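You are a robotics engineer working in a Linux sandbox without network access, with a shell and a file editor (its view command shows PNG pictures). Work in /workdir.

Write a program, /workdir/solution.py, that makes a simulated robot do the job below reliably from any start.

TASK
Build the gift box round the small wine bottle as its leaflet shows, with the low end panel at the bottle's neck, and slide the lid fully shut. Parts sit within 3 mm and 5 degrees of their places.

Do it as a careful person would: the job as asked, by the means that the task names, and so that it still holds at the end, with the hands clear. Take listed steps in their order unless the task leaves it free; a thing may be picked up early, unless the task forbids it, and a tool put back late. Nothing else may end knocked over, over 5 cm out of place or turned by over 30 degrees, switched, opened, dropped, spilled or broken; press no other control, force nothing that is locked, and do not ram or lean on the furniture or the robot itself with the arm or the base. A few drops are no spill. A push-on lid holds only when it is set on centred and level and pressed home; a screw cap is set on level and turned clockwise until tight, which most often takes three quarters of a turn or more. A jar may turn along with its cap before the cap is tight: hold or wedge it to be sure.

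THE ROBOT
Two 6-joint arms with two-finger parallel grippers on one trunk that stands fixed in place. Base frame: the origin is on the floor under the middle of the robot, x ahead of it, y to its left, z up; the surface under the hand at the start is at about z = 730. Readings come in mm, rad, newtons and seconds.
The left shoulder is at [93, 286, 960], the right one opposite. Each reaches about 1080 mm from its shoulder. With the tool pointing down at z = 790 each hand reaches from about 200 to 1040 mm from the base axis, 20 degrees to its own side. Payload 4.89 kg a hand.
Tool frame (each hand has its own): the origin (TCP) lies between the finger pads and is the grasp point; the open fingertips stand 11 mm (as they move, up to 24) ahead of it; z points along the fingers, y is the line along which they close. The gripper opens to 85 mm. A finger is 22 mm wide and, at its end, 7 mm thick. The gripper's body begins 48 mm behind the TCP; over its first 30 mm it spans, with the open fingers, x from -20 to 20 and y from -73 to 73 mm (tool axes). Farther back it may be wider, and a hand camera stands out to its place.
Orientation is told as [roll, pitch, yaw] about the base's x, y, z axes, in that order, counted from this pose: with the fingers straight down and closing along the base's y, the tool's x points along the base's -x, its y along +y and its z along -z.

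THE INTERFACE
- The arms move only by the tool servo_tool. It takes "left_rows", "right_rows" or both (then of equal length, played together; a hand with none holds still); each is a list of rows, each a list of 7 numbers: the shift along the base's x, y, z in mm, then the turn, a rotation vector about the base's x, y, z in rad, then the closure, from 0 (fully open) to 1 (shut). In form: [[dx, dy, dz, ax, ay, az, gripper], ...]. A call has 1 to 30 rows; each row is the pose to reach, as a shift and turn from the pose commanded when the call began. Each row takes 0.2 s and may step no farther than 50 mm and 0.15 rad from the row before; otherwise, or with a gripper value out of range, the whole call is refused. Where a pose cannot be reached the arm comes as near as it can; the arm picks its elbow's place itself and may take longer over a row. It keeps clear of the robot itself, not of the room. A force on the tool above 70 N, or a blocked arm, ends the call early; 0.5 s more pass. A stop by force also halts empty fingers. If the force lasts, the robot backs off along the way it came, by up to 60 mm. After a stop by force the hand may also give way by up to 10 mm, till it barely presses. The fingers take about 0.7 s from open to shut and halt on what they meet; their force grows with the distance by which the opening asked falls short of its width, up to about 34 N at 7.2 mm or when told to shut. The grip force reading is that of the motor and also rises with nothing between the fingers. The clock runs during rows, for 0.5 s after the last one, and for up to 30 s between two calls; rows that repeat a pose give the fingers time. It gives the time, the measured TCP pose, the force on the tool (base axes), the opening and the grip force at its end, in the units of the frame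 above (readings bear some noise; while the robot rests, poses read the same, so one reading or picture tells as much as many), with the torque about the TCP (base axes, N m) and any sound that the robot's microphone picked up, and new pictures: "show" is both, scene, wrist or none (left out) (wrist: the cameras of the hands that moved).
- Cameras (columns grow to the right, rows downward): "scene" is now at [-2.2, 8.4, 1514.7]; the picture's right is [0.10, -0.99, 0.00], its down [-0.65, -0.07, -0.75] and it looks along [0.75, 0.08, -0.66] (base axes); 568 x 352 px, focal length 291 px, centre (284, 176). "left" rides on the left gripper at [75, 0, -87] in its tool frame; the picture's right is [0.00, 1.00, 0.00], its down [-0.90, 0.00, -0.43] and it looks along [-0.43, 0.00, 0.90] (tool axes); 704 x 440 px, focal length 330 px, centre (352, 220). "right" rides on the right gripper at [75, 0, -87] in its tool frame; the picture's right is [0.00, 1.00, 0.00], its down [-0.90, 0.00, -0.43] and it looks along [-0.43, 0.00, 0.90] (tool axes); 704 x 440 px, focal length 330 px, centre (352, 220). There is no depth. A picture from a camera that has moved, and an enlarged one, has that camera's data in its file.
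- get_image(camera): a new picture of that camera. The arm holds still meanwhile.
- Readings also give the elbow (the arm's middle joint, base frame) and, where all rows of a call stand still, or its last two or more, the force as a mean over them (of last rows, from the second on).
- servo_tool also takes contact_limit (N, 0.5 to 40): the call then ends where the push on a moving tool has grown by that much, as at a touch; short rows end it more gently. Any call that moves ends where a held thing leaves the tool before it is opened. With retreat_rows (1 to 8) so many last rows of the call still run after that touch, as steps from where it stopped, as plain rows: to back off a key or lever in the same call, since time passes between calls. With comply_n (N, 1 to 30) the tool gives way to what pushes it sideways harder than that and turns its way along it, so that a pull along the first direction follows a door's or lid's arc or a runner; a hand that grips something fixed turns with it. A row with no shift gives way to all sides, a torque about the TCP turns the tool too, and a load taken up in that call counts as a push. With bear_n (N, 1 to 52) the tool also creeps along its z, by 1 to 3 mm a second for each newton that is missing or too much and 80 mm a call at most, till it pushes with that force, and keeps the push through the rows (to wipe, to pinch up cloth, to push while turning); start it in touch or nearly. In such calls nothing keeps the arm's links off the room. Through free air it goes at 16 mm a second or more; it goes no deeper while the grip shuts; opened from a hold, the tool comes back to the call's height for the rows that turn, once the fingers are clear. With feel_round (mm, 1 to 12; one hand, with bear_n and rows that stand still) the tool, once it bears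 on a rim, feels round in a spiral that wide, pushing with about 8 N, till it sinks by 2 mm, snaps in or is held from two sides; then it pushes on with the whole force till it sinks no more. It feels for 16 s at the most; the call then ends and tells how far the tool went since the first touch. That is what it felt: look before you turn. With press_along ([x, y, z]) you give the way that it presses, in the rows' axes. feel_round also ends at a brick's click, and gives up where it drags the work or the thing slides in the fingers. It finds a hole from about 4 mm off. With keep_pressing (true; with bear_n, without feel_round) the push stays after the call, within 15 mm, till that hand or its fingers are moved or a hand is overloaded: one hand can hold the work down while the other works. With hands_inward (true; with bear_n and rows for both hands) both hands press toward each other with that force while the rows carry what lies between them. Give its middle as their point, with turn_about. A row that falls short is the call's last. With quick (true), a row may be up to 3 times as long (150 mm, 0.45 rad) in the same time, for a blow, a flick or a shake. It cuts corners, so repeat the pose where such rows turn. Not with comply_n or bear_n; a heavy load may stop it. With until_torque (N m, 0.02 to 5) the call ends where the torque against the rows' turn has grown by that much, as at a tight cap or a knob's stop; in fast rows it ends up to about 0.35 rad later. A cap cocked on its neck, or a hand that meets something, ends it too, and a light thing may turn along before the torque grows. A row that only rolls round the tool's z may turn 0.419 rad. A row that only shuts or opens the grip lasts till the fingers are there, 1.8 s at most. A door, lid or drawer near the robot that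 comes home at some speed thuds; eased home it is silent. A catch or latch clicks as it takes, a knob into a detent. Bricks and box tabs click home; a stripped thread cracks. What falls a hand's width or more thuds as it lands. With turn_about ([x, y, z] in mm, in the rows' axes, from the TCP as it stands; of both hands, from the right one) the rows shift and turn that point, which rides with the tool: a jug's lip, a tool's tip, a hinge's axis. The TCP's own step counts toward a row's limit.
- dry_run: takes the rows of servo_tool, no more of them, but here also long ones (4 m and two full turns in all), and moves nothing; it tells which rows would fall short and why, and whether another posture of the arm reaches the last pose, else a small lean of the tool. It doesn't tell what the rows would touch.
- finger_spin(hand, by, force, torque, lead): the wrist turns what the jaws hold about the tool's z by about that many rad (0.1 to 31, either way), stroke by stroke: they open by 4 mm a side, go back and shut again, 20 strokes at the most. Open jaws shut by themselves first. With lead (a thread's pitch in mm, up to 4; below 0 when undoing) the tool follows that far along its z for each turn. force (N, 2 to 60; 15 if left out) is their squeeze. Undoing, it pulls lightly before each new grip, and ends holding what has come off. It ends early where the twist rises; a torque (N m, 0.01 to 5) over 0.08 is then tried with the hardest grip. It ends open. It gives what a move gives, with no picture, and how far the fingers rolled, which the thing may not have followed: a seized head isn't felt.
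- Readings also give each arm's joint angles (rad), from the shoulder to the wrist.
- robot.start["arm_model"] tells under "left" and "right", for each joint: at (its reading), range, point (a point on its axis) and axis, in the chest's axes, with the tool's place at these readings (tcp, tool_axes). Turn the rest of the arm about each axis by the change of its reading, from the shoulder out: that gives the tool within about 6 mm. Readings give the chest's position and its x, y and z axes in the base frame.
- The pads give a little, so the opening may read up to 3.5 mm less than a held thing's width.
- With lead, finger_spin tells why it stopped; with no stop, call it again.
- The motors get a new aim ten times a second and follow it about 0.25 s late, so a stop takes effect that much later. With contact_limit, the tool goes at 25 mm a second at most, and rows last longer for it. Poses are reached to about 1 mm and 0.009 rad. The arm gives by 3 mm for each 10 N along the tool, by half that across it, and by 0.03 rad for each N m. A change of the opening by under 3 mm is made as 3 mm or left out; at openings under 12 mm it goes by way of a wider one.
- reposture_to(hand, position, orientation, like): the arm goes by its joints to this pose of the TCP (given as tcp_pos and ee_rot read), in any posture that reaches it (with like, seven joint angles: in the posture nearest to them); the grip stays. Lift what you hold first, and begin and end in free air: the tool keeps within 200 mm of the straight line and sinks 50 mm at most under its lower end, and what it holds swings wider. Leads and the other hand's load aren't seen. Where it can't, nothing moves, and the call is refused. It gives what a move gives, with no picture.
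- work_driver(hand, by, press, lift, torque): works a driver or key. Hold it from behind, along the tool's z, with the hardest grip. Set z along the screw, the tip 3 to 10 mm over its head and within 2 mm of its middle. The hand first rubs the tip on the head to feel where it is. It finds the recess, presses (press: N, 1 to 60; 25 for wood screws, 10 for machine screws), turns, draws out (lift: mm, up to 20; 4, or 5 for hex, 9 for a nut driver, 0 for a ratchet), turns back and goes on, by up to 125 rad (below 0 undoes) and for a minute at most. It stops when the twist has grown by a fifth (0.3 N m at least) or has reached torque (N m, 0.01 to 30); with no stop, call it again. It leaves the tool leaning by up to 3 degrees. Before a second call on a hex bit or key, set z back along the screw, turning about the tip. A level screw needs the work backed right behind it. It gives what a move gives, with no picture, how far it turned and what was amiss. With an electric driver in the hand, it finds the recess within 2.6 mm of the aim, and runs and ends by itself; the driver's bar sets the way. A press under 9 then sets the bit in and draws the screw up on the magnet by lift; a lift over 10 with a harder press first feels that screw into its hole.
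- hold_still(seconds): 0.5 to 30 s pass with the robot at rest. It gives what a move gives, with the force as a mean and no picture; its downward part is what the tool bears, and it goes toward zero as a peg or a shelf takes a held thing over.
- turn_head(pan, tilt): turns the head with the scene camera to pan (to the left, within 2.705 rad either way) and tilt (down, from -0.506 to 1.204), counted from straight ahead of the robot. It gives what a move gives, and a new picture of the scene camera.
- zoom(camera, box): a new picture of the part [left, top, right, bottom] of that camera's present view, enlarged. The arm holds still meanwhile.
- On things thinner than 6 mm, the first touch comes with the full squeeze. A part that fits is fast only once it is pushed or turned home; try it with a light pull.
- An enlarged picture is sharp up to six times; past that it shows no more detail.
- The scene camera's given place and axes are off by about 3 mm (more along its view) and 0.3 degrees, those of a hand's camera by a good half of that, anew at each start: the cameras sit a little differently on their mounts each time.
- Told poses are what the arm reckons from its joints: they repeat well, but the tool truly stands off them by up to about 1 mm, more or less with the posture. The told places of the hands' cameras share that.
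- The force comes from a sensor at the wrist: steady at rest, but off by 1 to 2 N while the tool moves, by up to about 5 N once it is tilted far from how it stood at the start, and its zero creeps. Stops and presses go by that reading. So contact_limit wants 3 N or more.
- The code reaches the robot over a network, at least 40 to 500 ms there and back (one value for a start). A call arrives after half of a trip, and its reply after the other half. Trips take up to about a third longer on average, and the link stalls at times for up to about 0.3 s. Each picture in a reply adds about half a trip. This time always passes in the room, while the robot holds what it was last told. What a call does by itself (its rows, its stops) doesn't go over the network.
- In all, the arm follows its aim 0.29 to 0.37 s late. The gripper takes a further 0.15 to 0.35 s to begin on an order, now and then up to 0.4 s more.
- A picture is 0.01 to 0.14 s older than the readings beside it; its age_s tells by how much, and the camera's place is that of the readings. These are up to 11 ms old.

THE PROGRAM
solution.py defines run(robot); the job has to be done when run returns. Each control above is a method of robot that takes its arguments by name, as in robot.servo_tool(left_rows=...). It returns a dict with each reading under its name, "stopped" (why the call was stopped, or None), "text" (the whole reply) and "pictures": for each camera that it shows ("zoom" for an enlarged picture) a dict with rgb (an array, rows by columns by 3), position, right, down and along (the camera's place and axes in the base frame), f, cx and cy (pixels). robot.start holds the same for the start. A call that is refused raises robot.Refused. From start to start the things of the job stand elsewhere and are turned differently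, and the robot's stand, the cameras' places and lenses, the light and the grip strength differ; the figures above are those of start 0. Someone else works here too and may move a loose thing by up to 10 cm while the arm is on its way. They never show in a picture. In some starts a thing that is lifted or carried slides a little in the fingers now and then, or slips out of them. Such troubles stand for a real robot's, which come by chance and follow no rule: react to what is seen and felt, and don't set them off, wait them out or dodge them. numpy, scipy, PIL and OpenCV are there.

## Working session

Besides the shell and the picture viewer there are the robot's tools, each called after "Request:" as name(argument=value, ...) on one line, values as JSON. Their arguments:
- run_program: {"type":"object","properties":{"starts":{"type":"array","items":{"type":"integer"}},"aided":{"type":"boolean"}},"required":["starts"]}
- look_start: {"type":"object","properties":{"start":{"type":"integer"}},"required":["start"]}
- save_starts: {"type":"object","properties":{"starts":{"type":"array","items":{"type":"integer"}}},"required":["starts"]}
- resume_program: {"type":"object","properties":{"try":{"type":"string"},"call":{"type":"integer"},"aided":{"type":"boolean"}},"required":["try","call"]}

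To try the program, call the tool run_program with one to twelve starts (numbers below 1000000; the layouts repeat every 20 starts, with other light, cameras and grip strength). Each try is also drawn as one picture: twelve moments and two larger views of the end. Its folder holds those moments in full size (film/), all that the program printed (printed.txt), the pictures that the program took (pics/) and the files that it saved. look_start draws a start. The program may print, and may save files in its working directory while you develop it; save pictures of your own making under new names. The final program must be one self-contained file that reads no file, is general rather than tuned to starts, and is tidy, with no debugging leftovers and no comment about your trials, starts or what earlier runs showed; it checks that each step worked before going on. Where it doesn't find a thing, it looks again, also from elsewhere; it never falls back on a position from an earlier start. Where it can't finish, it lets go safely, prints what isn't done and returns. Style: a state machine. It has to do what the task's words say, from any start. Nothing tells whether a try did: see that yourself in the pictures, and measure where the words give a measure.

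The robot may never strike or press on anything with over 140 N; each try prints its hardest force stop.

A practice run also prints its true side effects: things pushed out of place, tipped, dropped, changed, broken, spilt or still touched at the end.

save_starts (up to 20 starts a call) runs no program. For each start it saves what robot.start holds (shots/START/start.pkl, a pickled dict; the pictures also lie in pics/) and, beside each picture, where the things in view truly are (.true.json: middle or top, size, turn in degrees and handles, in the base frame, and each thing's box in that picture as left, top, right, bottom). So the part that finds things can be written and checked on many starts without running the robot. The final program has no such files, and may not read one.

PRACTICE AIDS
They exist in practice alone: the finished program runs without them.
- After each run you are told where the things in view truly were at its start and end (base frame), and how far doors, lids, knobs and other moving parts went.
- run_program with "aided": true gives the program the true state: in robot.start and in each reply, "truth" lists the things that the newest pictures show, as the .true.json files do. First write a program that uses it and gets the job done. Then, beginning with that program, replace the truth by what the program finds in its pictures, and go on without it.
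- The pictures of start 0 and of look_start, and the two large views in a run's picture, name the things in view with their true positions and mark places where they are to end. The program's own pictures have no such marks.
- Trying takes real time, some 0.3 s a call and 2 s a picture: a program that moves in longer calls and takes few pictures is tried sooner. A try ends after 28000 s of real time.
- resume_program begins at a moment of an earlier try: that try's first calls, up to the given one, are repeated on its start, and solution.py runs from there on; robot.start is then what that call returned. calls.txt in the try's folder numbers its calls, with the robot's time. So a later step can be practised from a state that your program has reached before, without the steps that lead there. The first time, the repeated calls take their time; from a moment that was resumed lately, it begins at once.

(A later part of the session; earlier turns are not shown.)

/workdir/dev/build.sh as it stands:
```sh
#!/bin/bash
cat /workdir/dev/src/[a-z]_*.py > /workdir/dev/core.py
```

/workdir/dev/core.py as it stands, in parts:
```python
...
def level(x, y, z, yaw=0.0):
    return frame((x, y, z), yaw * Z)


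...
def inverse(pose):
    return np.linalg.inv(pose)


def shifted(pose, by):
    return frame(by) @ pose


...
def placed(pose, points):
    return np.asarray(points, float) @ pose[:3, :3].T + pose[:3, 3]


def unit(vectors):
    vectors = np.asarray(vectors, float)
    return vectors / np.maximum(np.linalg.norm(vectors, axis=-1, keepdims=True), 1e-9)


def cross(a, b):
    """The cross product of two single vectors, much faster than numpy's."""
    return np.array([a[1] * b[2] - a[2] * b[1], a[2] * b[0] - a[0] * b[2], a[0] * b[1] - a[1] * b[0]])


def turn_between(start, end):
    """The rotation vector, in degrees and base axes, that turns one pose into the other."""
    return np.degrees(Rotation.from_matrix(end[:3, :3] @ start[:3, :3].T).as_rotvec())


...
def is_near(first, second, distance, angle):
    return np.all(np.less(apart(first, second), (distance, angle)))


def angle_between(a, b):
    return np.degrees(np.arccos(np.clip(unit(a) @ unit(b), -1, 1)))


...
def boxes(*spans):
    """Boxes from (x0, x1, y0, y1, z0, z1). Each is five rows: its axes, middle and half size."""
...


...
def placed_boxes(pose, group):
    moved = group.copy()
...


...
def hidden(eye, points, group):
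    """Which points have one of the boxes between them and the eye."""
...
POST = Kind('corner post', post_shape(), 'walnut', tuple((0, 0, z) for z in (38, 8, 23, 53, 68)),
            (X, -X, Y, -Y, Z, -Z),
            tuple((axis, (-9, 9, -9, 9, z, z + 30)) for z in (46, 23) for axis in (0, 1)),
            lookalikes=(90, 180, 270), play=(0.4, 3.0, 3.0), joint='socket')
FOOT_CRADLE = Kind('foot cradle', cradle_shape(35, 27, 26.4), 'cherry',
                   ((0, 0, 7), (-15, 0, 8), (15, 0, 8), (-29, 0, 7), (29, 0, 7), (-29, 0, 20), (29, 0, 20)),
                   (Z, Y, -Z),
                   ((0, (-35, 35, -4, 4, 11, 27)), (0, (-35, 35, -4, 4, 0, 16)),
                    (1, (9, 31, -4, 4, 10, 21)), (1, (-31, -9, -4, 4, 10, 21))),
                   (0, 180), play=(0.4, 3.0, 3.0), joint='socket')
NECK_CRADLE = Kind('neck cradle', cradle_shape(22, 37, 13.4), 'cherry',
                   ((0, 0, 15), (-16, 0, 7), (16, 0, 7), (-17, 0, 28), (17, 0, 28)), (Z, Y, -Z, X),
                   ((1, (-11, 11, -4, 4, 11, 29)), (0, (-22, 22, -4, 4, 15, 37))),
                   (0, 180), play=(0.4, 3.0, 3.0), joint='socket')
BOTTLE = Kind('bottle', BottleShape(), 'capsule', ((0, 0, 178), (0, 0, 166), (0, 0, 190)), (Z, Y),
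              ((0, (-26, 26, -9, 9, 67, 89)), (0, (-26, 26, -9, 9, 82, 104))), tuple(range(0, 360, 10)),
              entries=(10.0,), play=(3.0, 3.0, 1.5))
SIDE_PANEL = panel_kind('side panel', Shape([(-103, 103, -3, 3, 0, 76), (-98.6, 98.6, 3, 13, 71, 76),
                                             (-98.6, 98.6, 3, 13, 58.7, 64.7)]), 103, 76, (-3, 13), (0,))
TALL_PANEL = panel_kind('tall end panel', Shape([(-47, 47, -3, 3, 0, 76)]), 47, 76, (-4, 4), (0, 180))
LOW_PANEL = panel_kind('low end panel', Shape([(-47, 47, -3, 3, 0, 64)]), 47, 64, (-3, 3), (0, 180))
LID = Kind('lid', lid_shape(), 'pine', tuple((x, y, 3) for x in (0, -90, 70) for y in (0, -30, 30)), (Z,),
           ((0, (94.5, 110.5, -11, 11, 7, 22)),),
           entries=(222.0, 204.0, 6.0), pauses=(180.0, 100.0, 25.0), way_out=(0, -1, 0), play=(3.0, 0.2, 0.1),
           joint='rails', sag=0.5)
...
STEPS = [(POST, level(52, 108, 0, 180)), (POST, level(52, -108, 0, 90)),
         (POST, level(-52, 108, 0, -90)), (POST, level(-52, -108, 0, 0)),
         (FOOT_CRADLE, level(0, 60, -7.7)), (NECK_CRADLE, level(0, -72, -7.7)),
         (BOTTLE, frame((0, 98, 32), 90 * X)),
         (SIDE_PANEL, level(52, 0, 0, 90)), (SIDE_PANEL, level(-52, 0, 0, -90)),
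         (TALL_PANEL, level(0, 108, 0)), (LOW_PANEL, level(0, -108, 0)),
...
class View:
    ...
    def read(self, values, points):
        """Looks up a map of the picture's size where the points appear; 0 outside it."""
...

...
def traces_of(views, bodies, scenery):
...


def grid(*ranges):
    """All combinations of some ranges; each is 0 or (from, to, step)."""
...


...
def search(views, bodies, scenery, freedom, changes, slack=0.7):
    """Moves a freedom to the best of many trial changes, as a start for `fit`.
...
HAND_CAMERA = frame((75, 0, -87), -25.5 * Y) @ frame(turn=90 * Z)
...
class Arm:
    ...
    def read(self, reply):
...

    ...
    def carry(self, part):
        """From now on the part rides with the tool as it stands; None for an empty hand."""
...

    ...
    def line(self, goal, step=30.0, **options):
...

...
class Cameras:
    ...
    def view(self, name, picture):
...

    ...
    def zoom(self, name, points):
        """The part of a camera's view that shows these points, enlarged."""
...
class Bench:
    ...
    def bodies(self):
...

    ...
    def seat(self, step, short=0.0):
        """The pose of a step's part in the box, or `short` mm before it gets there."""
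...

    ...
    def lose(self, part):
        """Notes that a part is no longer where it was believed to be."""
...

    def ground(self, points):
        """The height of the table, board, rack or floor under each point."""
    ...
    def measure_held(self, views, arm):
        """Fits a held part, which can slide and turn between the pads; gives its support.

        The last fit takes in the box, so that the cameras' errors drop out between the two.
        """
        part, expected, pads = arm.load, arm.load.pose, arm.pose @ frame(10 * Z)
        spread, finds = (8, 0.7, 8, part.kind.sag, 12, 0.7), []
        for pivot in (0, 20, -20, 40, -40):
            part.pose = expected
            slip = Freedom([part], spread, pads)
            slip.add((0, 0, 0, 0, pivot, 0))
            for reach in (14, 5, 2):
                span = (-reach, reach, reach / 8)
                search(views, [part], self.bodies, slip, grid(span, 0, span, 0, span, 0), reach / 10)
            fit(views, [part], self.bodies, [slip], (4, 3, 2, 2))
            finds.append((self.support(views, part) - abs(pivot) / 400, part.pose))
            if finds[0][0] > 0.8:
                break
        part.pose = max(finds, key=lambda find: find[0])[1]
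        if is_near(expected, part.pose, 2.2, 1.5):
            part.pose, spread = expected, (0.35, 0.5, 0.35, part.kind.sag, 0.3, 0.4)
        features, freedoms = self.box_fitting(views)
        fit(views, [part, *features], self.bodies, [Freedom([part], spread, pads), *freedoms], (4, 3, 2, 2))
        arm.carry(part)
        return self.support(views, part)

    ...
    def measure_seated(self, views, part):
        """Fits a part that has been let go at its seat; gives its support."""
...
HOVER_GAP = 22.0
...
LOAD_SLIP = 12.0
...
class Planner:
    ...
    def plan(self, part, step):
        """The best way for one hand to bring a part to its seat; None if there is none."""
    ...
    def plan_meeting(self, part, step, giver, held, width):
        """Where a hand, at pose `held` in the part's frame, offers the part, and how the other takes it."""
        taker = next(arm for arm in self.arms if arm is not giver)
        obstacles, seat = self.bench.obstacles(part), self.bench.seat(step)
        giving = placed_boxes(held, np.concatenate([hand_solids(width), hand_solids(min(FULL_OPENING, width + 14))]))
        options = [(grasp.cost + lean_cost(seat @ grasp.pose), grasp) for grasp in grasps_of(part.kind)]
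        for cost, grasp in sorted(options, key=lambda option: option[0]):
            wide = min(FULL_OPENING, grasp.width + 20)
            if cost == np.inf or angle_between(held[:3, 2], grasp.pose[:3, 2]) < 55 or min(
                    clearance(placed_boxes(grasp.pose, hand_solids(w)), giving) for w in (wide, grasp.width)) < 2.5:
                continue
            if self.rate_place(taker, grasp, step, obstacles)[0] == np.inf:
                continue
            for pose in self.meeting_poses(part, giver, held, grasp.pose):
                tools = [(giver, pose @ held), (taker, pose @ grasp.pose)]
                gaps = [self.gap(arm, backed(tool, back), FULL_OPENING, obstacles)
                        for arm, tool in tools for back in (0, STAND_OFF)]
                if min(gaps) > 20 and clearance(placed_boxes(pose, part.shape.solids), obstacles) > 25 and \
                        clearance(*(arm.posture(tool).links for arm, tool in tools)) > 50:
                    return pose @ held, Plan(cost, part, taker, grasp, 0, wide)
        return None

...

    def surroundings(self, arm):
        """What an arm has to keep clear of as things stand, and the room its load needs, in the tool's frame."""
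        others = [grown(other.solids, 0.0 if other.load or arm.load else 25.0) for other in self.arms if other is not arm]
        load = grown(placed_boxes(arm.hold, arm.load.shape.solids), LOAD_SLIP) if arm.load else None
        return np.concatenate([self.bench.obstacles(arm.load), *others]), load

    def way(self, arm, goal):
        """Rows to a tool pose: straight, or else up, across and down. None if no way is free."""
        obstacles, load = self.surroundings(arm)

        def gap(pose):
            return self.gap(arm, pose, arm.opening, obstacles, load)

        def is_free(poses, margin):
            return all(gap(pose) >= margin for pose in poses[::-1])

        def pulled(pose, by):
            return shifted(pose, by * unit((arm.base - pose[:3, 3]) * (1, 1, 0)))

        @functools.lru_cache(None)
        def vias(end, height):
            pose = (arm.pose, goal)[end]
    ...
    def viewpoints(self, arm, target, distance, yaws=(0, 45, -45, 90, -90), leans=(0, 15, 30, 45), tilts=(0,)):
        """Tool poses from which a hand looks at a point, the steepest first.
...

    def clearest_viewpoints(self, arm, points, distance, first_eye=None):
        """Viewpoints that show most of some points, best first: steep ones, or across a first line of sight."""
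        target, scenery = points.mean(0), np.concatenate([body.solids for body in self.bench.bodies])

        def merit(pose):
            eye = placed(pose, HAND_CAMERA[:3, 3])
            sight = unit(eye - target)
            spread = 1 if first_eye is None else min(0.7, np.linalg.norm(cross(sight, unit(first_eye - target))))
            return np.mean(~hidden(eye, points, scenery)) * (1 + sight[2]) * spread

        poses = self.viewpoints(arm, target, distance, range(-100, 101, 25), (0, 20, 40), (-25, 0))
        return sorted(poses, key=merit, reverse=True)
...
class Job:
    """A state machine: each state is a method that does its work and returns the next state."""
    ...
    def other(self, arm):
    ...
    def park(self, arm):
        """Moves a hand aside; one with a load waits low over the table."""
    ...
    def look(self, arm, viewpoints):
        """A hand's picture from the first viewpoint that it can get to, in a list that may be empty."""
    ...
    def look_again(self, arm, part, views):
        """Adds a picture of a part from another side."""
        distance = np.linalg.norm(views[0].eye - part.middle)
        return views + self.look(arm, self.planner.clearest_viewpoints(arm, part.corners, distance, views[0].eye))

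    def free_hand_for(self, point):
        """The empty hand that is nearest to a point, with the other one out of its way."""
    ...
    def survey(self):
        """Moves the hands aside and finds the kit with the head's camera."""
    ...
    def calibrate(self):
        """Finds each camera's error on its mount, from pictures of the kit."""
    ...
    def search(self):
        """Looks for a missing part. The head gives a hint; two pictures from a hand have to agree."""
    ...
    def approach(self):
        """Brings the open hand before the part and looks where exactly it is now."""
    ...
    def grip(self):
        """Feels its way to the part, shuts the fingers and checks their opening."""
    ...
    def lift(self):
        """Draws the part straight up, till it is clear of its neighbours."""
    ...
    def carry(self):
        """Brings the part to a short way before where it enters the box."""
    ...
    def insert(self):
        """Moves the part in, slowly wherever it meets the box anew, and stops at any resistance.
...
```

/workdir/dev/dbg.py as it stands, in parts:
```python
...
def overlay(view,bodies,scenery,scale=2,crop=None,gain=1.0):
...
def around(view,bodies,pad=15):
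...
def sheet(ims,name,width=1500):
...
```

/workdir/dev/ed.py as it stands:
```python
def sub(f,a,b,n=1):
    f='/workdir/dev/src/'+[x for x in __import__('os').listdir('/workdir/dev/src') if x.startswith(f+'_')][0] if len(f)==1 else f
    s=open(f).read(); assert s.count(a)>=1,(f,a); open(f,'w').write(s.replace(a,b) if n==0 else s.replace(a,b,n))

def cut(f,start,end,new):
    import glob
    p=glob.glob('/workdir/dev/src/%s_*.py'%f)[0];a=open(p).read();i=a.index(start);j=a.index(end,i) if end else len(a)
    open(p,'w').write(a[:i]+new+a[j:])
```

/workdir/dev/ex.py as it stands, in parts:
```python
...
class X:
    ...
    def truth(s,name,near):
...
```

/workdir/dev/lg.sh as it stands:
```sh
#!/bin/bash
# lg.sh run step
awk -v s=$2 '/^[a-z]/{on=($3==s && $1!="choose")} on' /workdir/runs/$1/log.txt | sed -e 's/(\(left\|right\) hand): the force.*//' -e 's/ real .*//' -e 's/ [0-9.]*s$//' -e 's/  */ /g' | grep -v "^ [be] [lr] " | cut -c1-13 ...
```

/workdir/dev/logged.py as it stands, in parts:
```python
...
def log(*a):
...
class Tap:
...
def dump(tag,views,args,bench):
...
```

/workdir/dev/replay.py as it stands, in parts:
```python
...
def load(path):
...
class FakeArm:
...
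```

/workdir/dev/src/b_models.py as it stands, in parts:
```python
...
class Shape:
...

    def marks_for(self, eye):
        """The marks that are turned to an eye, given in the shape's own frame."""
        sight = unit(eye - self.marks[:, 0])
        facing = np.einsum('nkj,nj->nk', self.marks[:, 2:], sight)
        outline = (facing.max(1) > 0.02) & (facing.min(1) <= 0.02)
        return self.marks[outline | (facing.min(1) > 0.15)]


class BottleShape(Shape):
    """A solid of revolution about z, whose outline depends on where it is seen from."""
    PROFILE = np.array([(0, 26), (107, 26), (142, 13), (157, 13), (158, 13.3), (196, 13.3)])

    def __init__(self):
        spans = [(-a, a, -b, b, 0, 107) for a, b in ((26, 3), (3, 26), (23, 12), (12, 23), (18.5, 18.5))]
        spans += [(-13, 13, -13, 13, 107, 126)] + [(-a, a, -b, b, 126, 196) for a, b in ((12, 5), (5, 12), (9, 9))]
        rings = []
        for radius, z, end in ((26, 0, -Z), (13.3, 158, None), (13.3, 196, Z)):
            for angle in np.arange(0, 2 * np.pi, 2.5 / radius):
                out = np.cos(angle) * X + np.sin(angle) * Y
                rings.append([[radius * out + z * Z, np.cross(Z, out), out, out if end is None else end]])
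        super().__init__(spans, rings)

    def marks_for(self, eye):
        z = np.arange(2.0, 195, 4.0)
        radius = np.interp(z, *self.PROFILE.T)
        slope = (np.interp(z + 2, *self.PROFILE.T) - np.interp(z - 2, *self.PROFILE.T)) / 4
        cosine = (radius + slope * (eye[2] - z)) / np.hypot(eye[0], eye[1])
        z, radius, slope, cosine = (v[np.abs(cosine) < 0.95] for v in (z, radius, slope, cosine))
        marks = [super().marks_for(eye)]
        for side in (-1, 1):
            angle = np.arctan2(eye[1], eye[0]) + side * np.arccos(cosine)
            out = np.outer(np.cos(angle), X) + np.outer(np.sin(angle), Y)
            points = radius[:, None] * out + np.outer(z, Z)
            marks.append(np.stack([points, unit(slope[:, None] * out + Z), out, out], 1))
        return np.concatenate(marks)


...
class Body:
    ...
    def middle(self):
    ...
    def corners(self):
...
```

View /tmp/a.png

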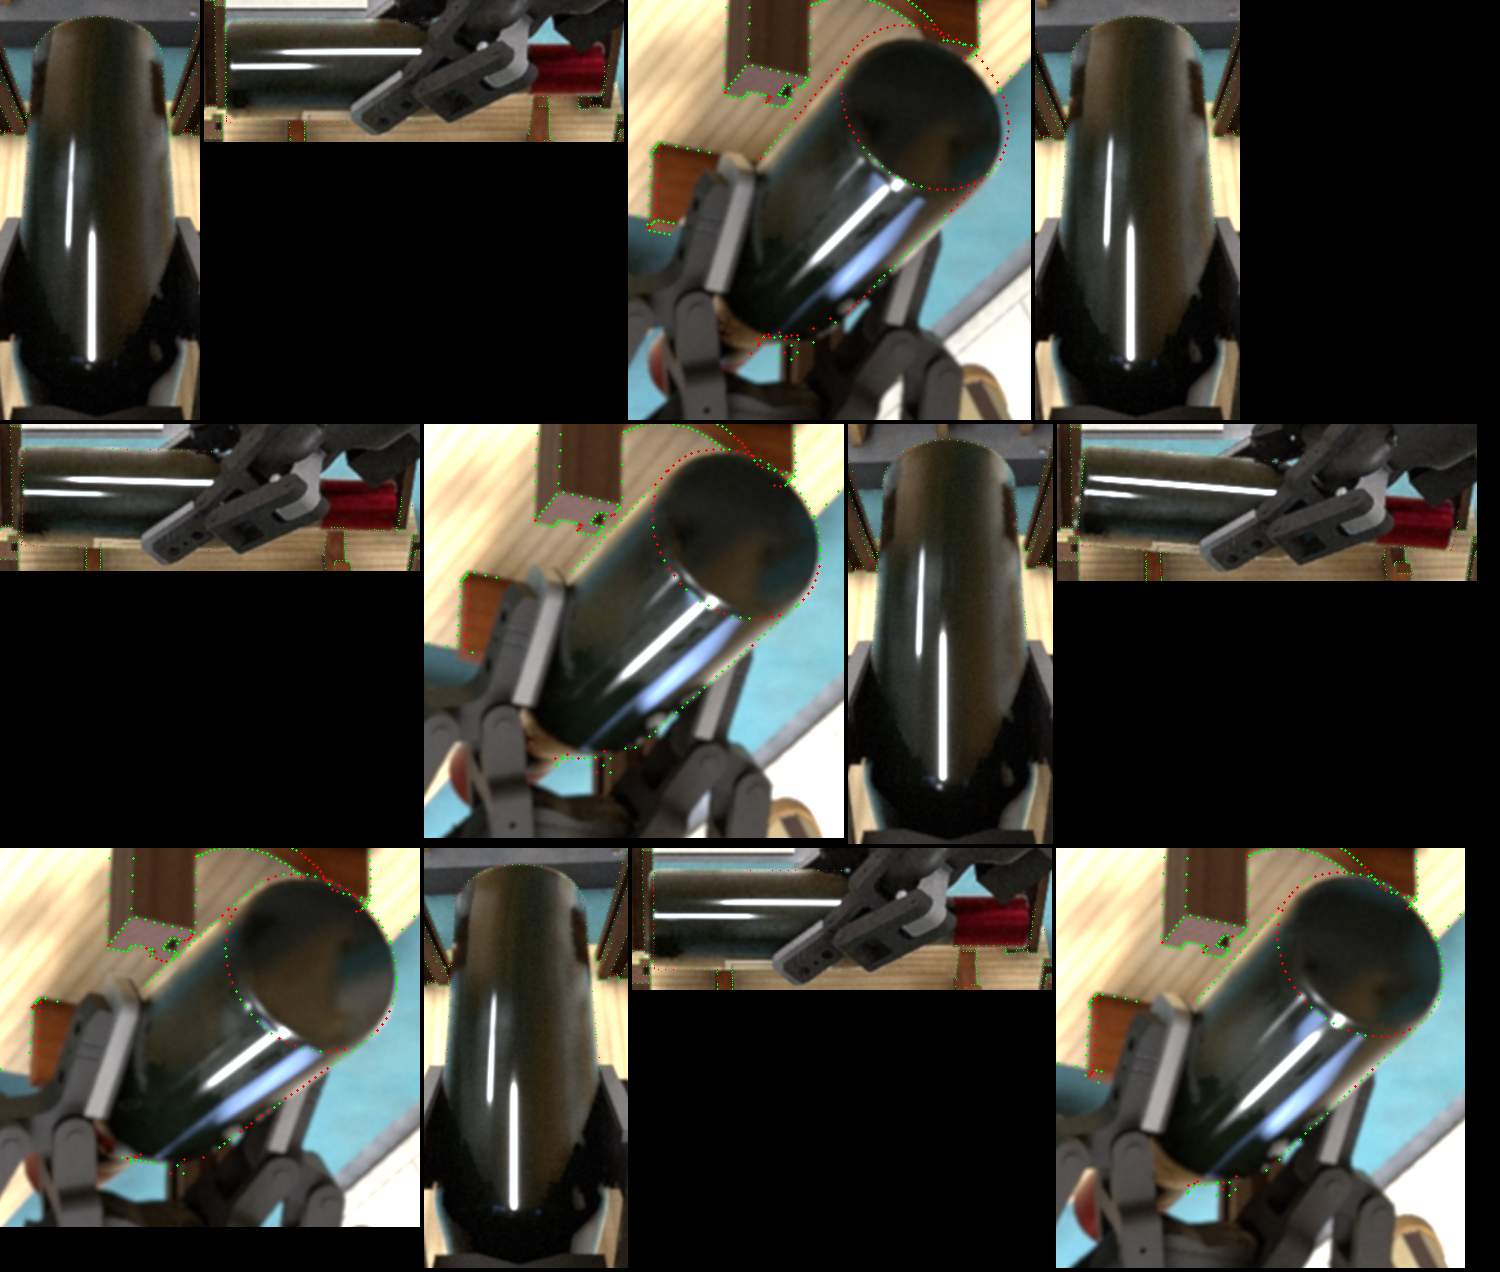

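```bash
cd /workdir; grep -m3 "wine bottle" tab.txt; python3 - <<'E'
import json
for t in json.load(open('/workdir/shots/0/pics/000_scene.true.json')) if 0 else []: pass
import glob
f=glob.glob('/workdir/shots/0/**/*.true.json',recursive=True);print(f)
d=json.load(open(f[0]));d=d if isinstance(d,list) else d.get('things',d)
for t in d:
    if 'wine bottle' in t['name']: print(t)
E
grep -h "T bottle" runs/029_start51/log.txt | uniq | tail -8; bash dev/lg.sh 029_start51 6 | grep -v " f \["; cd dev; python3 - <<'E'
from replay import *
ims=[]
for f in ['029_start54/m033_loose','029_start54/m058_seated','029_start54/m039_seated']:
    views,b,args=load('/workdir/runs/'+f+'.pkl');part=b.bodies[args[0]]
    (b.measure_loose if 'loose' in f else b.measure_seated)(views,part)
    for v in views:
        if not len(traces_of([v],[part],b.bodies)): continue
        c=around(v,[part],10);sc=min(6,700/max(c[2]-c[0],c[3]-c[1],1))
        ims.append(overlay(v,[part],b.bodies,sc,c,2))
sheet(ims,'/tmp/a.png',1500)
E
```

```text
    small wine bottle          [927.0, -319.0, 840.0] [52.0, 52.0, 196.0] -20.0 0 [742.0, 938.0] []
    small wine bottle          [808.0, -300.0, 840.0] [52.0, 52.0, 196.0] 78.0 0 [742.0, 938.0] []
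    small wine bottle          [711.0, -505.0, 756.0] [52.0, 52.0, 196.0] -177.0 90 [726.0, 785.0] []
['/workdir/shots/0/pics/000_scene.true.json', '/workdir/shots/0/pics/000_right.true.json', '/workdir/shots/0/pics/000_left.true.json']
{'name': 'small wine bottle', 'centre': [927.0, -319.0, 840.0], 'size': [52.0, 52.0, 196.0], 'yaw': -20.0, 'tilt': 0, 'foot_top_z': [742.0, 938.0], 'box': [381, 135, 403, 180]}
   T bottle[770.0, -367.0, 840.0]y-90.0t0
   T bottle[770.0, -367.0, 840.0]y-90.0t0 floor[685.0, 70.0, 749.0]y-90.0t0
   T bottle[685.0, 71.0, 819.0]y2.0t89 floor[685.0, 70.0, 749.0]y-90.0t0
   T bottle[685.0, 71.0, 788.0]y0.0t90 floor[685.0, 70.0, 749.0]y-90.0t0
   T bottle[685.0, 72.0, 788.0]y0.0t90 floor[685.0, 70.0, 749.0]y-90.0t0
approach step 6 call 178 t 367
 37 loose d [-1.3 0.8 0. ] [0.7 0.5 1.6] sup [0.83, 0.61] 0.73 at [ 769.4 -366.5 839.9]
grip step 6 call 182 t 376
 opening 51.7
lift step 6 call 184 t 382
carry step 6 call 185 t 385
align step 6 call 187 t 394
 37 box d [-0.2 0.6 0. ] [0. 0.1 0.1] sup [0.86, 0.82, 0.92] 0.89 at [684.1 70.8 749.5]
 38 held d [-0.3 -2. 1.3] [ 0.9 0. -0. ] sup [0.59, 0.74, 0.62] 0.65 at [683.8 68. 821.5]
insert step 6 call 191 t 398
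 T bottle[685.0, 71.0, 819.0]y2.0t89 floor[685.0, 70.0, 749.0]y-90.0t0
 ! 192 stopped in row 18 
 short 2.1
release step 6 call 194 t 405
inspect step 6 call 196 t 410
 38 box d [-0.1 0.5 0.2] [ 0. -0. -0.] sup [1.0, 0.85, 0.92] 0.88 at [684. 70.6 749.7]
 39 seated d [0.6 0. 0.6] [-0.3 -0. 0. ] sup [0.87, 0.93, 0.42] 0.7 at [684.4 70.6 789.3]
```

View /tmp/a.png

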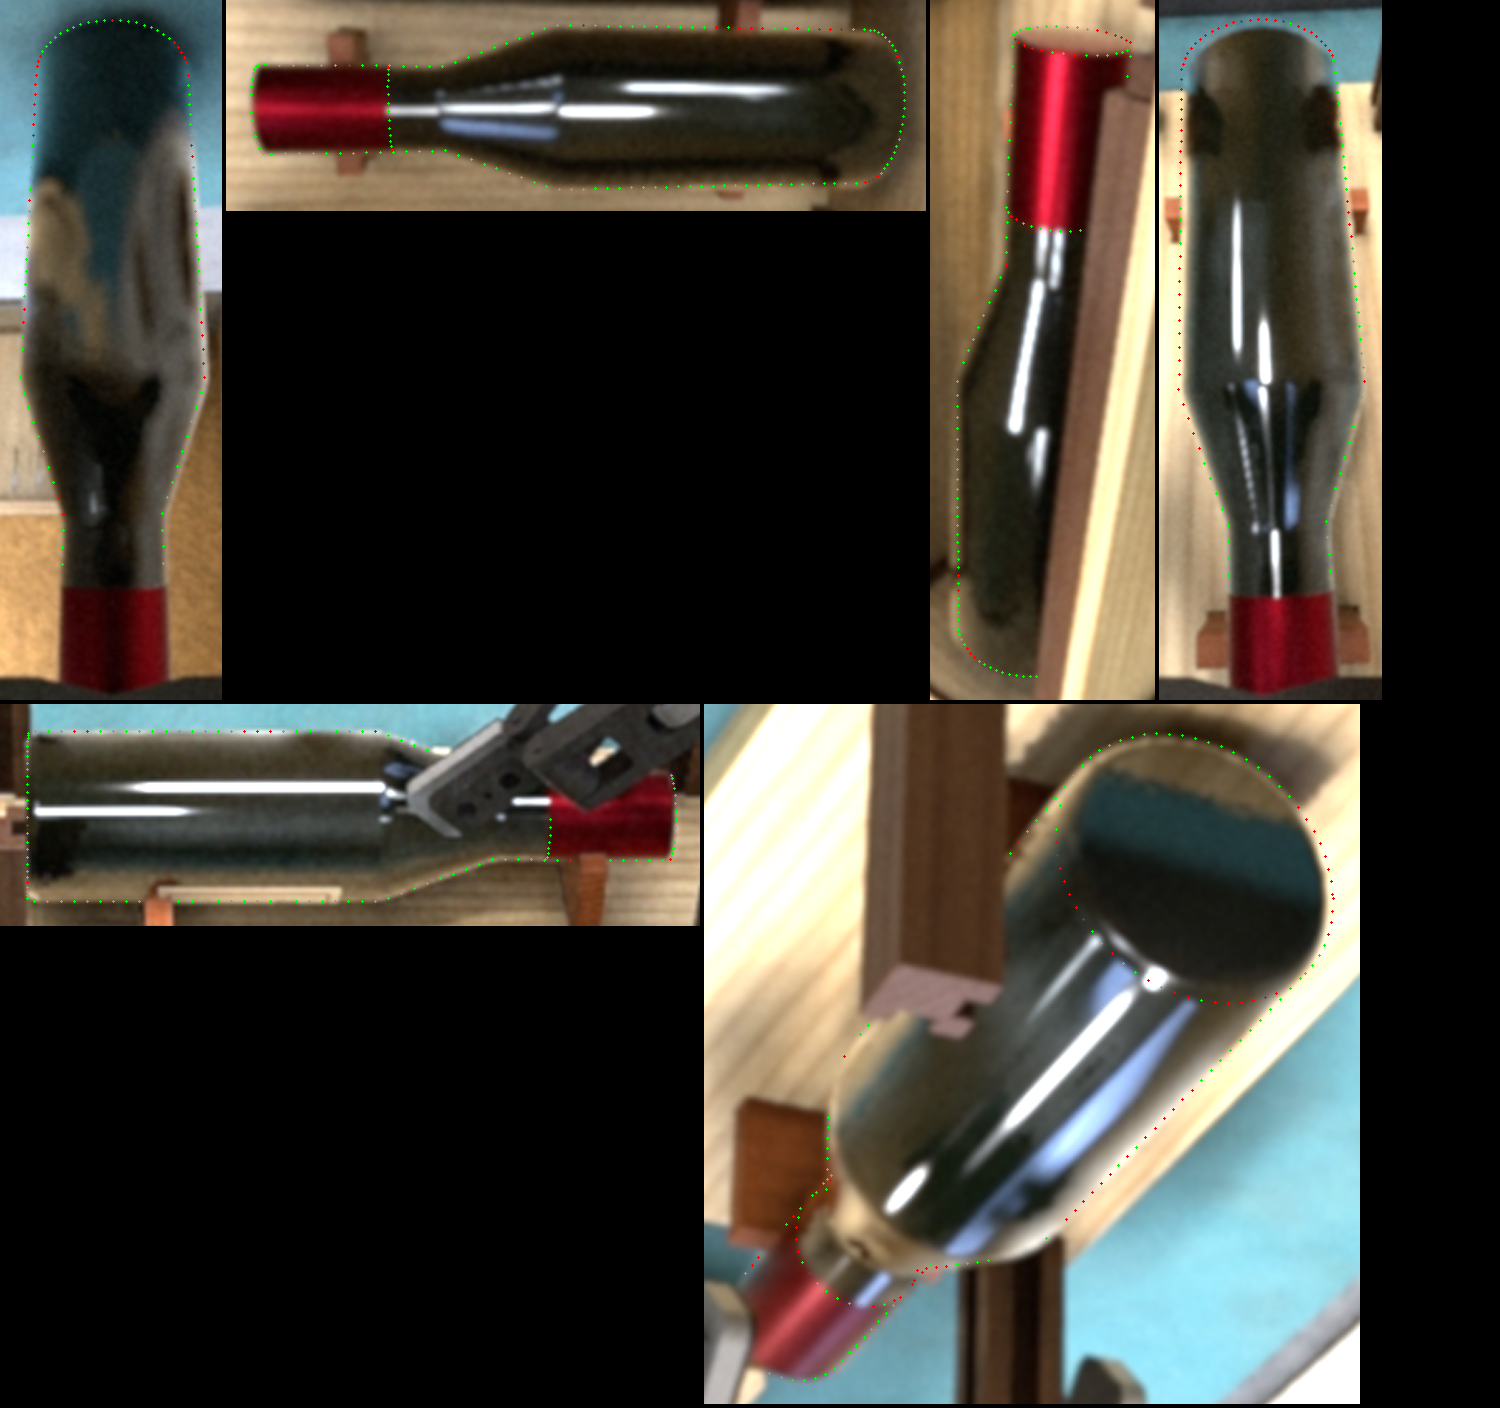

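```bash
cd /workdir/dev; cat > t14.py <<'E'
from replay import *
import sys
for f in sys.argv[1:]:
    f=glob.glob('/workdir/runs/%s/m%03d_*.pkl'%(f.split('/')[0],int(f.split('/')[1])))[0]
    views,b,args=load(f);part=b.bodies[args[0]];p0=part.pose;out=[]
    for sel in ([0,1,2],[1,2],[1],[0]):
        part.pose=p0;vs=[views[i] for i in sel];poses=[v.pose for v in views];fl=[(x,x.pose) for x in b.box]
        if 'held' in f: s=b.measure_held(vs,FakeArm(args[1],part))
        else: s=b.measure_seated(vs,part)
        rel=inverse(b.floor.pose)@part.pose
        out.append(f'{placed(rel,part.shape.middle)} {np.degrees(rel[2,2]):.1f} s{s:.2f}')
        for v,p in zip(views,poses): v.pose=p
        for x,p in fl: x.pose=p
    print(f[-20:-4],*out,sep=' | ')
E
python3 t14.py 029_start54/{34,35,36,37,38,39} 029_start51/{38,39}
```

```text
tart54/m034_held | [ 1.2  0.2 64.9] -0.1 s0.54 | [ 1.7  0.2 64.8] -0.1 s0.57 | [ 1.   0.7 71.6] -2.3 s0.67 | [ 1.2 -1.8 67.1] 0.2 s0.95
tart54/m035_held | [-1.4 -0.5 61.7] -1.6 s0.73 | [-1.8  2.2 62.4] -2.3 s0.75 | [-0.7  2.1 61. ] -1.7 s0.89 | [-0.  -0.7 64.1] -0.1 s0.84
tart54/m036_held | [-1.1  0.2 55.2] -6.0 s0.75 | [-1.7  2.5 56.3] -6.3 s0.75 | [-0.6  2.6 55.1] -6.3 s0.89 | [-0.8  0.  55.7] -5.6 s1.00
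tart54/m037_held | [-1.9  0.3 60.4] -2.2 s0.73 | [-2.5  3.1 61.4] -2.8 s0.75 | [-0.6  3.  59.3] -2.4 s0.88 | [ 0.3 -0.  64. ] 0.1 s0.67
tart54/m038_held | [-0.8 -0.2 64.2] 0.1 s0.70 | [-2.   2.3 65.4] -0.1 s0.72 | [-0.6  2.3 63.6] 0.2 s0.89 | [-1.3  0.2 64.8] 0.7 s0.85
rt54/m039_seated | [-0.8  1.4 32.8] -0.2 s0.67 | [-0.8  1.4 32.8] -0.3 s0.78 | [-0.9  1.6 32.4] 0.3 s0.97 | [-0.6  1.6 29. ] -0.7 s0.83
tart51/m038_held | [-0.1 -2.  64.9] -1.0 s0.70 | [ 0.5 -1.6 64.4] -1.3 s0.74 | [ 0.1 -1.2 63.8] -0.1 s0.79 | [-0.3 -1.9 62.9] 0.4 s0.67
rt51/m039_seated | [ 0.4  0.3 32. ] 0.3 s0.78 | [-0.  -0.  32.8] -0.4 s0.86 | [ 0.2  0.3 32. ] 0.0 s0.94 | [ 0.3  1.3 31.8] 0.3 s0.85
```

```bash
cd /workdir/dev; python3 - <<'E'
from replay import *
for f in ['029_start54/m033_loose','029_start54/m035_held','029_start54/m039_seated','029_start51/m037_loose','029_start51/m038_held','029_start51/m039_seated']:
    views,b,args=load('/workdir/runs/'+f+'.pkl');part=b.bodies[args[0]]
    print(f,placed(inverse(part.pose),views[0].eye))
E
python3 - <<'E'
from ed import *
sub('b','''    """A solid of revolution about z, whose outline depends on where it is seen from."""''',
'''    """A solid of revolution about z, whose outline depends on where it is seen from.

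    To an eye that looks closely along it, the glass mirrors too much to show any outline.
    """''')
sub('b','''    def marks_for(self, eye):
        z = np.arange(2.0, 195, 4.0)
''','''    def marks_for(self, eye):
        if np.hypot(eye[0], eye[1]) < 50:
            return self.marks[:0]
        z = np.append(np.arange(4.0, 158, 6.0), np.arange(159.0, 196, 3.0))
''')
sub('b','''        for radius, z, end in ((26, 0, -Z), (13.3, 158, None), (13.3, 196, Z)):
            for angle in np.arange(0, 2 * np.pi, 2.5 / radius):''','''        for radius, z, end in ((25.3, 0.3, -Z), (13.3, 158, None), (13.3, 196, Z)):
            for angle in np.radians(np.arange(0, 360, 8)):''')
sub('e','''        if is_near(expected, part.pose, 2.2, 1.5):''','''        if is_near(expected, part.pose, 2.2, 1.5) and part.kind is not BOTTLE:''')
sub('f','''            if cost == np.inf or angle_between(held[:3, 2], grasp.pose[:3, 2]) < 55 or min(''','''            if cost == np.inf or not 55 < angle_between(held[:3, 2], grasp.pose[:3, 2]) < 140 or min(''')
sub('f','''    def surroundings(self, arm):''','''    def surroundings(self, arm, slip=LOAD_SLIP):''')
sub('f','''arm.load.shape.solids), LOAD_SLIP) if''','''arm.load.shape.solids), slip) if''')
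sub('f','''    def way(self, arm, goal):
        """Rows to a tool pose: straight, or else up, across and down. None if no way is free."""
        obstacles, load = self.surroundings(arm)
''','''    def way(self, arm, goal):
        """Rows to a tool pose, if possible with room for a load to slide. None if no way is free."""
        return self.way_within(arm, goal, *self.surroundings(arm)) or (
            arm.load and self.way_within(arm, goal, *self.surroundings(arm, 0.0)))

    def way_within(self, arm, goal, obstacles, load):
        """Rows to a tool pose: straight, or else up, across and down."""
''')
cut('f','    def clearest_viewpoints',None,'''    def clearest_viewpoints(self, arm, points, distance, views=()):
        """Viewpoints that show most of some points, best first: steep ones, across the earlier lines of sight."""
        target, scenery = points.mean(0), np.concatenate([body.solids for body in self.bench.bodies])

        def merit(pose):
            eye = placed(pose, HAND_CAMERA[:3, 3])
            sight = unit(eye - target)
            spread = min([0.7] + [np.linalg.norm(cross(sight, unit(view.eye - target))) for view in views])
            return np.mean(~hidden(eye, points, scenery)) * (1 + sight[2]) * spread

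        poses = self.viewpoints(arm, target, distance, range(-100, 101, 25), (0, 20, 40), (-25, 0))
        return sorted(poses, key=merit, reverse=True)


''')
sub('g','distance, views[0].eye))','distance, views))')
E
bash build.sh; python3 t14.py 029_start54/{34,35,36,37,38,39} 029_start51/{38,39} 2>&1 | cut -c1-130
```

```text
029_start54/m033_loose [ -0.4 168.  141.6]
029_start54/m035_held [  0.6 116.5  95.5]
029_start54/m039_seated [  0.4 165.4 136.6]
029_start51/m037_loose [  0.1  82.8 236.6]
029_start51/m038_held [  0.3  31.2 197.2]
029_start51/m039_seated [  0.7  81.8 234.9]
tart54/m034_held | [ 0.7 -0.  67.4] 0.7 s0.72 | [ 0.2  0.7 68.2] -0.4 s0.74 | [ 0.9  1.  71.5] -2.2 s0.67 | [ 1.2 -1.1 66.4] -0.8 
tart54/m035_held | [-1.1  0.5 61.7] -1.7 s0.77 | [-1.8  2.4 62.4] -2.0 s0.78 | [-0.7  2.3 61.1] -1.7 s0.91 | [-0.8  0.6 61. ] -2.3
tart54/m036_held | [-1.1  1.2 55.5] -6.0 s0.71 | [-1.5  2.7 56.2] -6.5 s0.81 | [-0.8  2.7 55.3] -6.2 s0.97 | [-0.7  0.9 54.8] -6.7
tart54/m037_held | [-1.7  1.5 60.4] -2.4 s0.71 | [-2.3  3.1 61.2] -2.6 s0.75 | [-0.7  3.  59.4] -2.3 s0.86 | [-1.1  1.4 59.8] -2.9
tart54/m038_held | [-1.7  1.6 65. ] 0.8 s0.78 | [-1.7  2.4 65.1] 0.0 s0.72 | [-0.7  2.3 63.8] 0.4 s0.84 | [-1.1  1.  64.3] 0.1 s0.
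rt54/m039_seated | [-0.5  1.5 32.5] 0.2 s0.71 | [-0.5  1.6 32.5] 0.0 s0.83 | [-0.8  1.8 32.6] 0.6 s0.97 | [-0.6  1.8 29.8] -0.7 s0
tart51/m038_held | [ 0.2 -1.3 64.6] -1.2 s0.74 | [ 0.1 -1.3 64.6] -1.2 s0.74 | [ 0.1 -1.2 63.7] 0.2 s0.88 | [-0.3  5.8 83.8] 37.7 
rt51/m039_seated | [ 0.2  0.5 32.6] 0.2 s0.87 | [ 0.1  0.4 32.5] -0.0 s0.89 | [-0.1  0.4 32.5] 0.3 s0.96 | [ 0.4  1.  32.4] 0.0 s0
```

```bash
cd /workdir/dev; python3 - <<'E'
from ed import *
sub('b','''    To an eye that looks closely along it, the glass mirrors too much to show any outline.''','''    To an eye close by, the glass mirrors too much to show a true outline.''')
sub('b','''if np.hypot(eye[0], eye[1]) < 50:''','''if np.linalg.norm(eye - self.middle) < 140:''')
E
bash build.sh; python3 t14.py 029_start54/{34,35,36,37,38} 029_start51/38 2>&1 | cut -c1-60
for r in 028_start41 028_start43 028_start44 028_start47 028_start49 028_start56; do grep -A3 "^align step 6" ../runs/$r/log.txt >/dev/null; n=$(awk '/^[a-z]/{on=($1=="align"&&$3==6)} on&&/held/{print $1; exit}' ../runs/$r/log.txt); echo $r $n; done
cat > drops.py <<'E'
"""dev only: drops parts and records views with the truth"""
from logged import *
def moving_drop(job,rng,far=None):
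    arm=job.plan.arm;part=arm.load;step=[k for k,(kd,_) in enumerate(STEPS) if kd is part.kind];step=job.step if job.step in step else rng.choice(step)
    goal=job.bench.seat(step,part.kind.entries[0]+HOVER_GAP)@inverse(arm.hold)
    rows=job.planner.way(arm,goal) or [arm.aim];k=int(far if far is not None else rng.choice([0,0,1,2,3,4,5,6,8,11]))
    k=min(k,len(rows)-1);rows=rows[:k+3] if k else [arm.aim]*3
    cl=1-(arm.opening+9)/85
    R=[[*(p[:3,3]-arm.aim[:3,3]),*np.radians(turn_between(arm.aim,p)),1.0 if i<k-1 else max(cl,0)] for i,p in enumerate(rows)]
    r=arm.robot.servo_tool(**{arm.name+'_rows':np.array(R).tolist()},show='none');arm.read(r);arm.aim=rows[-1] if not r['stopped'] else arm.pose
    arm.asked=arm.opening
    log('   FORCED DROP',part.kind.name,k,part.middle)
    arm.carry(None);job.bench.lose(part);arm.line(shifted(arm.aim,25*Z))
    return part
NAMES={POST:'post',FOOT_CRADLE:'foot cradle',NECK_CRADLE:'neck cradle',SIDE_PANEL:'side panel',TALL_PANEL:'tall end',LOW_PANEL:'low end',LID:'lid'}
def run(robot):
    tap=Tap(robot);job=Job(tap);JOB[0]=job;pickle.dump(dict(robot.start),open('start.pkl','wb'))
    rng=np.random.default_rng(int(np.sum(tap.start['pictures']['scene']['rgb'])))
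    job.survey();job.calibrate();b=job.bench
    while b.missing: job.search()
    extra=[];ob=b.obstacles
    b.obstacles=lambda *w:np.concatenate([ob(*w)]+extra)
    for kind in (POST,[FOOT_CRADLE,NECK_CRADLE][rng.integers(2)],[SIDE_PANEL,SIDE_PANEL,TALL_PANEL,LOW_PANEL][rng.integers(4)],[LID,POST][rng.integers(2)]):
        try:
            job.step=int(rng.choice([k for k,(kd,_) in enumerate(STEPS) if kd is kind]))
            parts=[p for p in b.parts if p.kind is kind]
            plans=[p for p in (job.planner.plan(p,job.step) for p in parts) if p]
            if not plans: continue
            job.plan=min(plans,key=lambda p:p.cost) if kind is not POST else plans[rng.integers(len(plans))]
            job.park(job.other(job.plan.arm));job.approach();job.grip();origin=job.plan.part.pose;job.lift()
            part=moving_drop(job,rng);b.missing.remove(part)
            blk=placed_boxes(level(*part.middle[:2],730),boxes((-90,90,-90,90,0,70)));extra.append(blk)
            for a in job.arms: job.park(a)
            spot=part.middle;patch=spot+grid((-60,60,20),(-60,60,20),0);patch[:,2]=b.ground(patch)+5
            views=[job.cameras.zoom('scene',np.concatenate([patch+(60,60,80),patch-(60,60,0)]))];truth=[tap.truth];zooms=[]
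            arm=job.free_hand_for(spot);hv=[]
            for i in range(3):
                v=job.look(arm,job.planner.clearest_viewpoints(arm,patch,300,hv));hv+=v;truth.append(tap.truth)
                known=[p.middle for p in b.parts]+[e[0,3] for e in extra[:-1]]
                c=[t for T in truth for t in T or [] if NAMES[kind] in t['name'] and not any(np.linalg.norm(np.array(t['centre'])-m)<9 for m in known)]
                if v and c:
                    job.cameras.whole[arm.name].pose=v[0].pose
                    zooms.append(job.cameras.zoom(arm.name,np.array(c[0]['centre'])+corners(boxes((-1,1,-1,1,-1,1)))[0]*max(c[0]['size'])*.45))
            N[0]+=1;dump('drop',views+hv+zooms,(kind.name,part.pose,origin,c[0] if c else None,len(hv)),b)
            log('   TRUTH',c[0] if c else None)
            if c: extra[-1]=placed_boxes(level(*c[0]['centre'][:2],730),boxes((-1,1,-1,1,0,0))*[[1],[1],[1],[1],[max(c[0]['size'])/2]]+np.array([[0,0,0]]*3+[c[0]['centre'][2]*Z-730*Z,(c[0]['foot_top_z'][1]-c[0]['centre'][2])*Z]))
        except Setback as e: log('SETBACK',e);print(e)
E
cat > ../solution.py <<'E'
import sys; sys.path.insert(0,'/workdir/dev')
import drops
def run(robot):
    drops.run(robot)
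E
```

```text
tart54/m034_held | [ 0.3  0.7 68.2] -0.4 s0.75 | [ 0.2  0.7 
tart54/m035_held | [-1.7  2.3 62.3] -2.0 s0.78 | [-1.8  2.4 
tart54/m036_held | [-1.5  2.7 56.2] -6.5 s0.81 | [-1.5  2.7 
tart54/m037_held | [-2.2  3.1 61.2] -2.6 s0.75 | [-2.3  3.1 
tart54/m038_held | [-1.6  2.4 65.1] 0.0 s0.74 | [-1.7  2.4 6
tart51/m038_held | [ 0.2 -1.3 64.6] -1.2 s0.74 | [ 0.1 -1.3 
028_start41 34
028_start43 34
028_start44 34
028_start47 34
028_start49 34
028_start56 34
```

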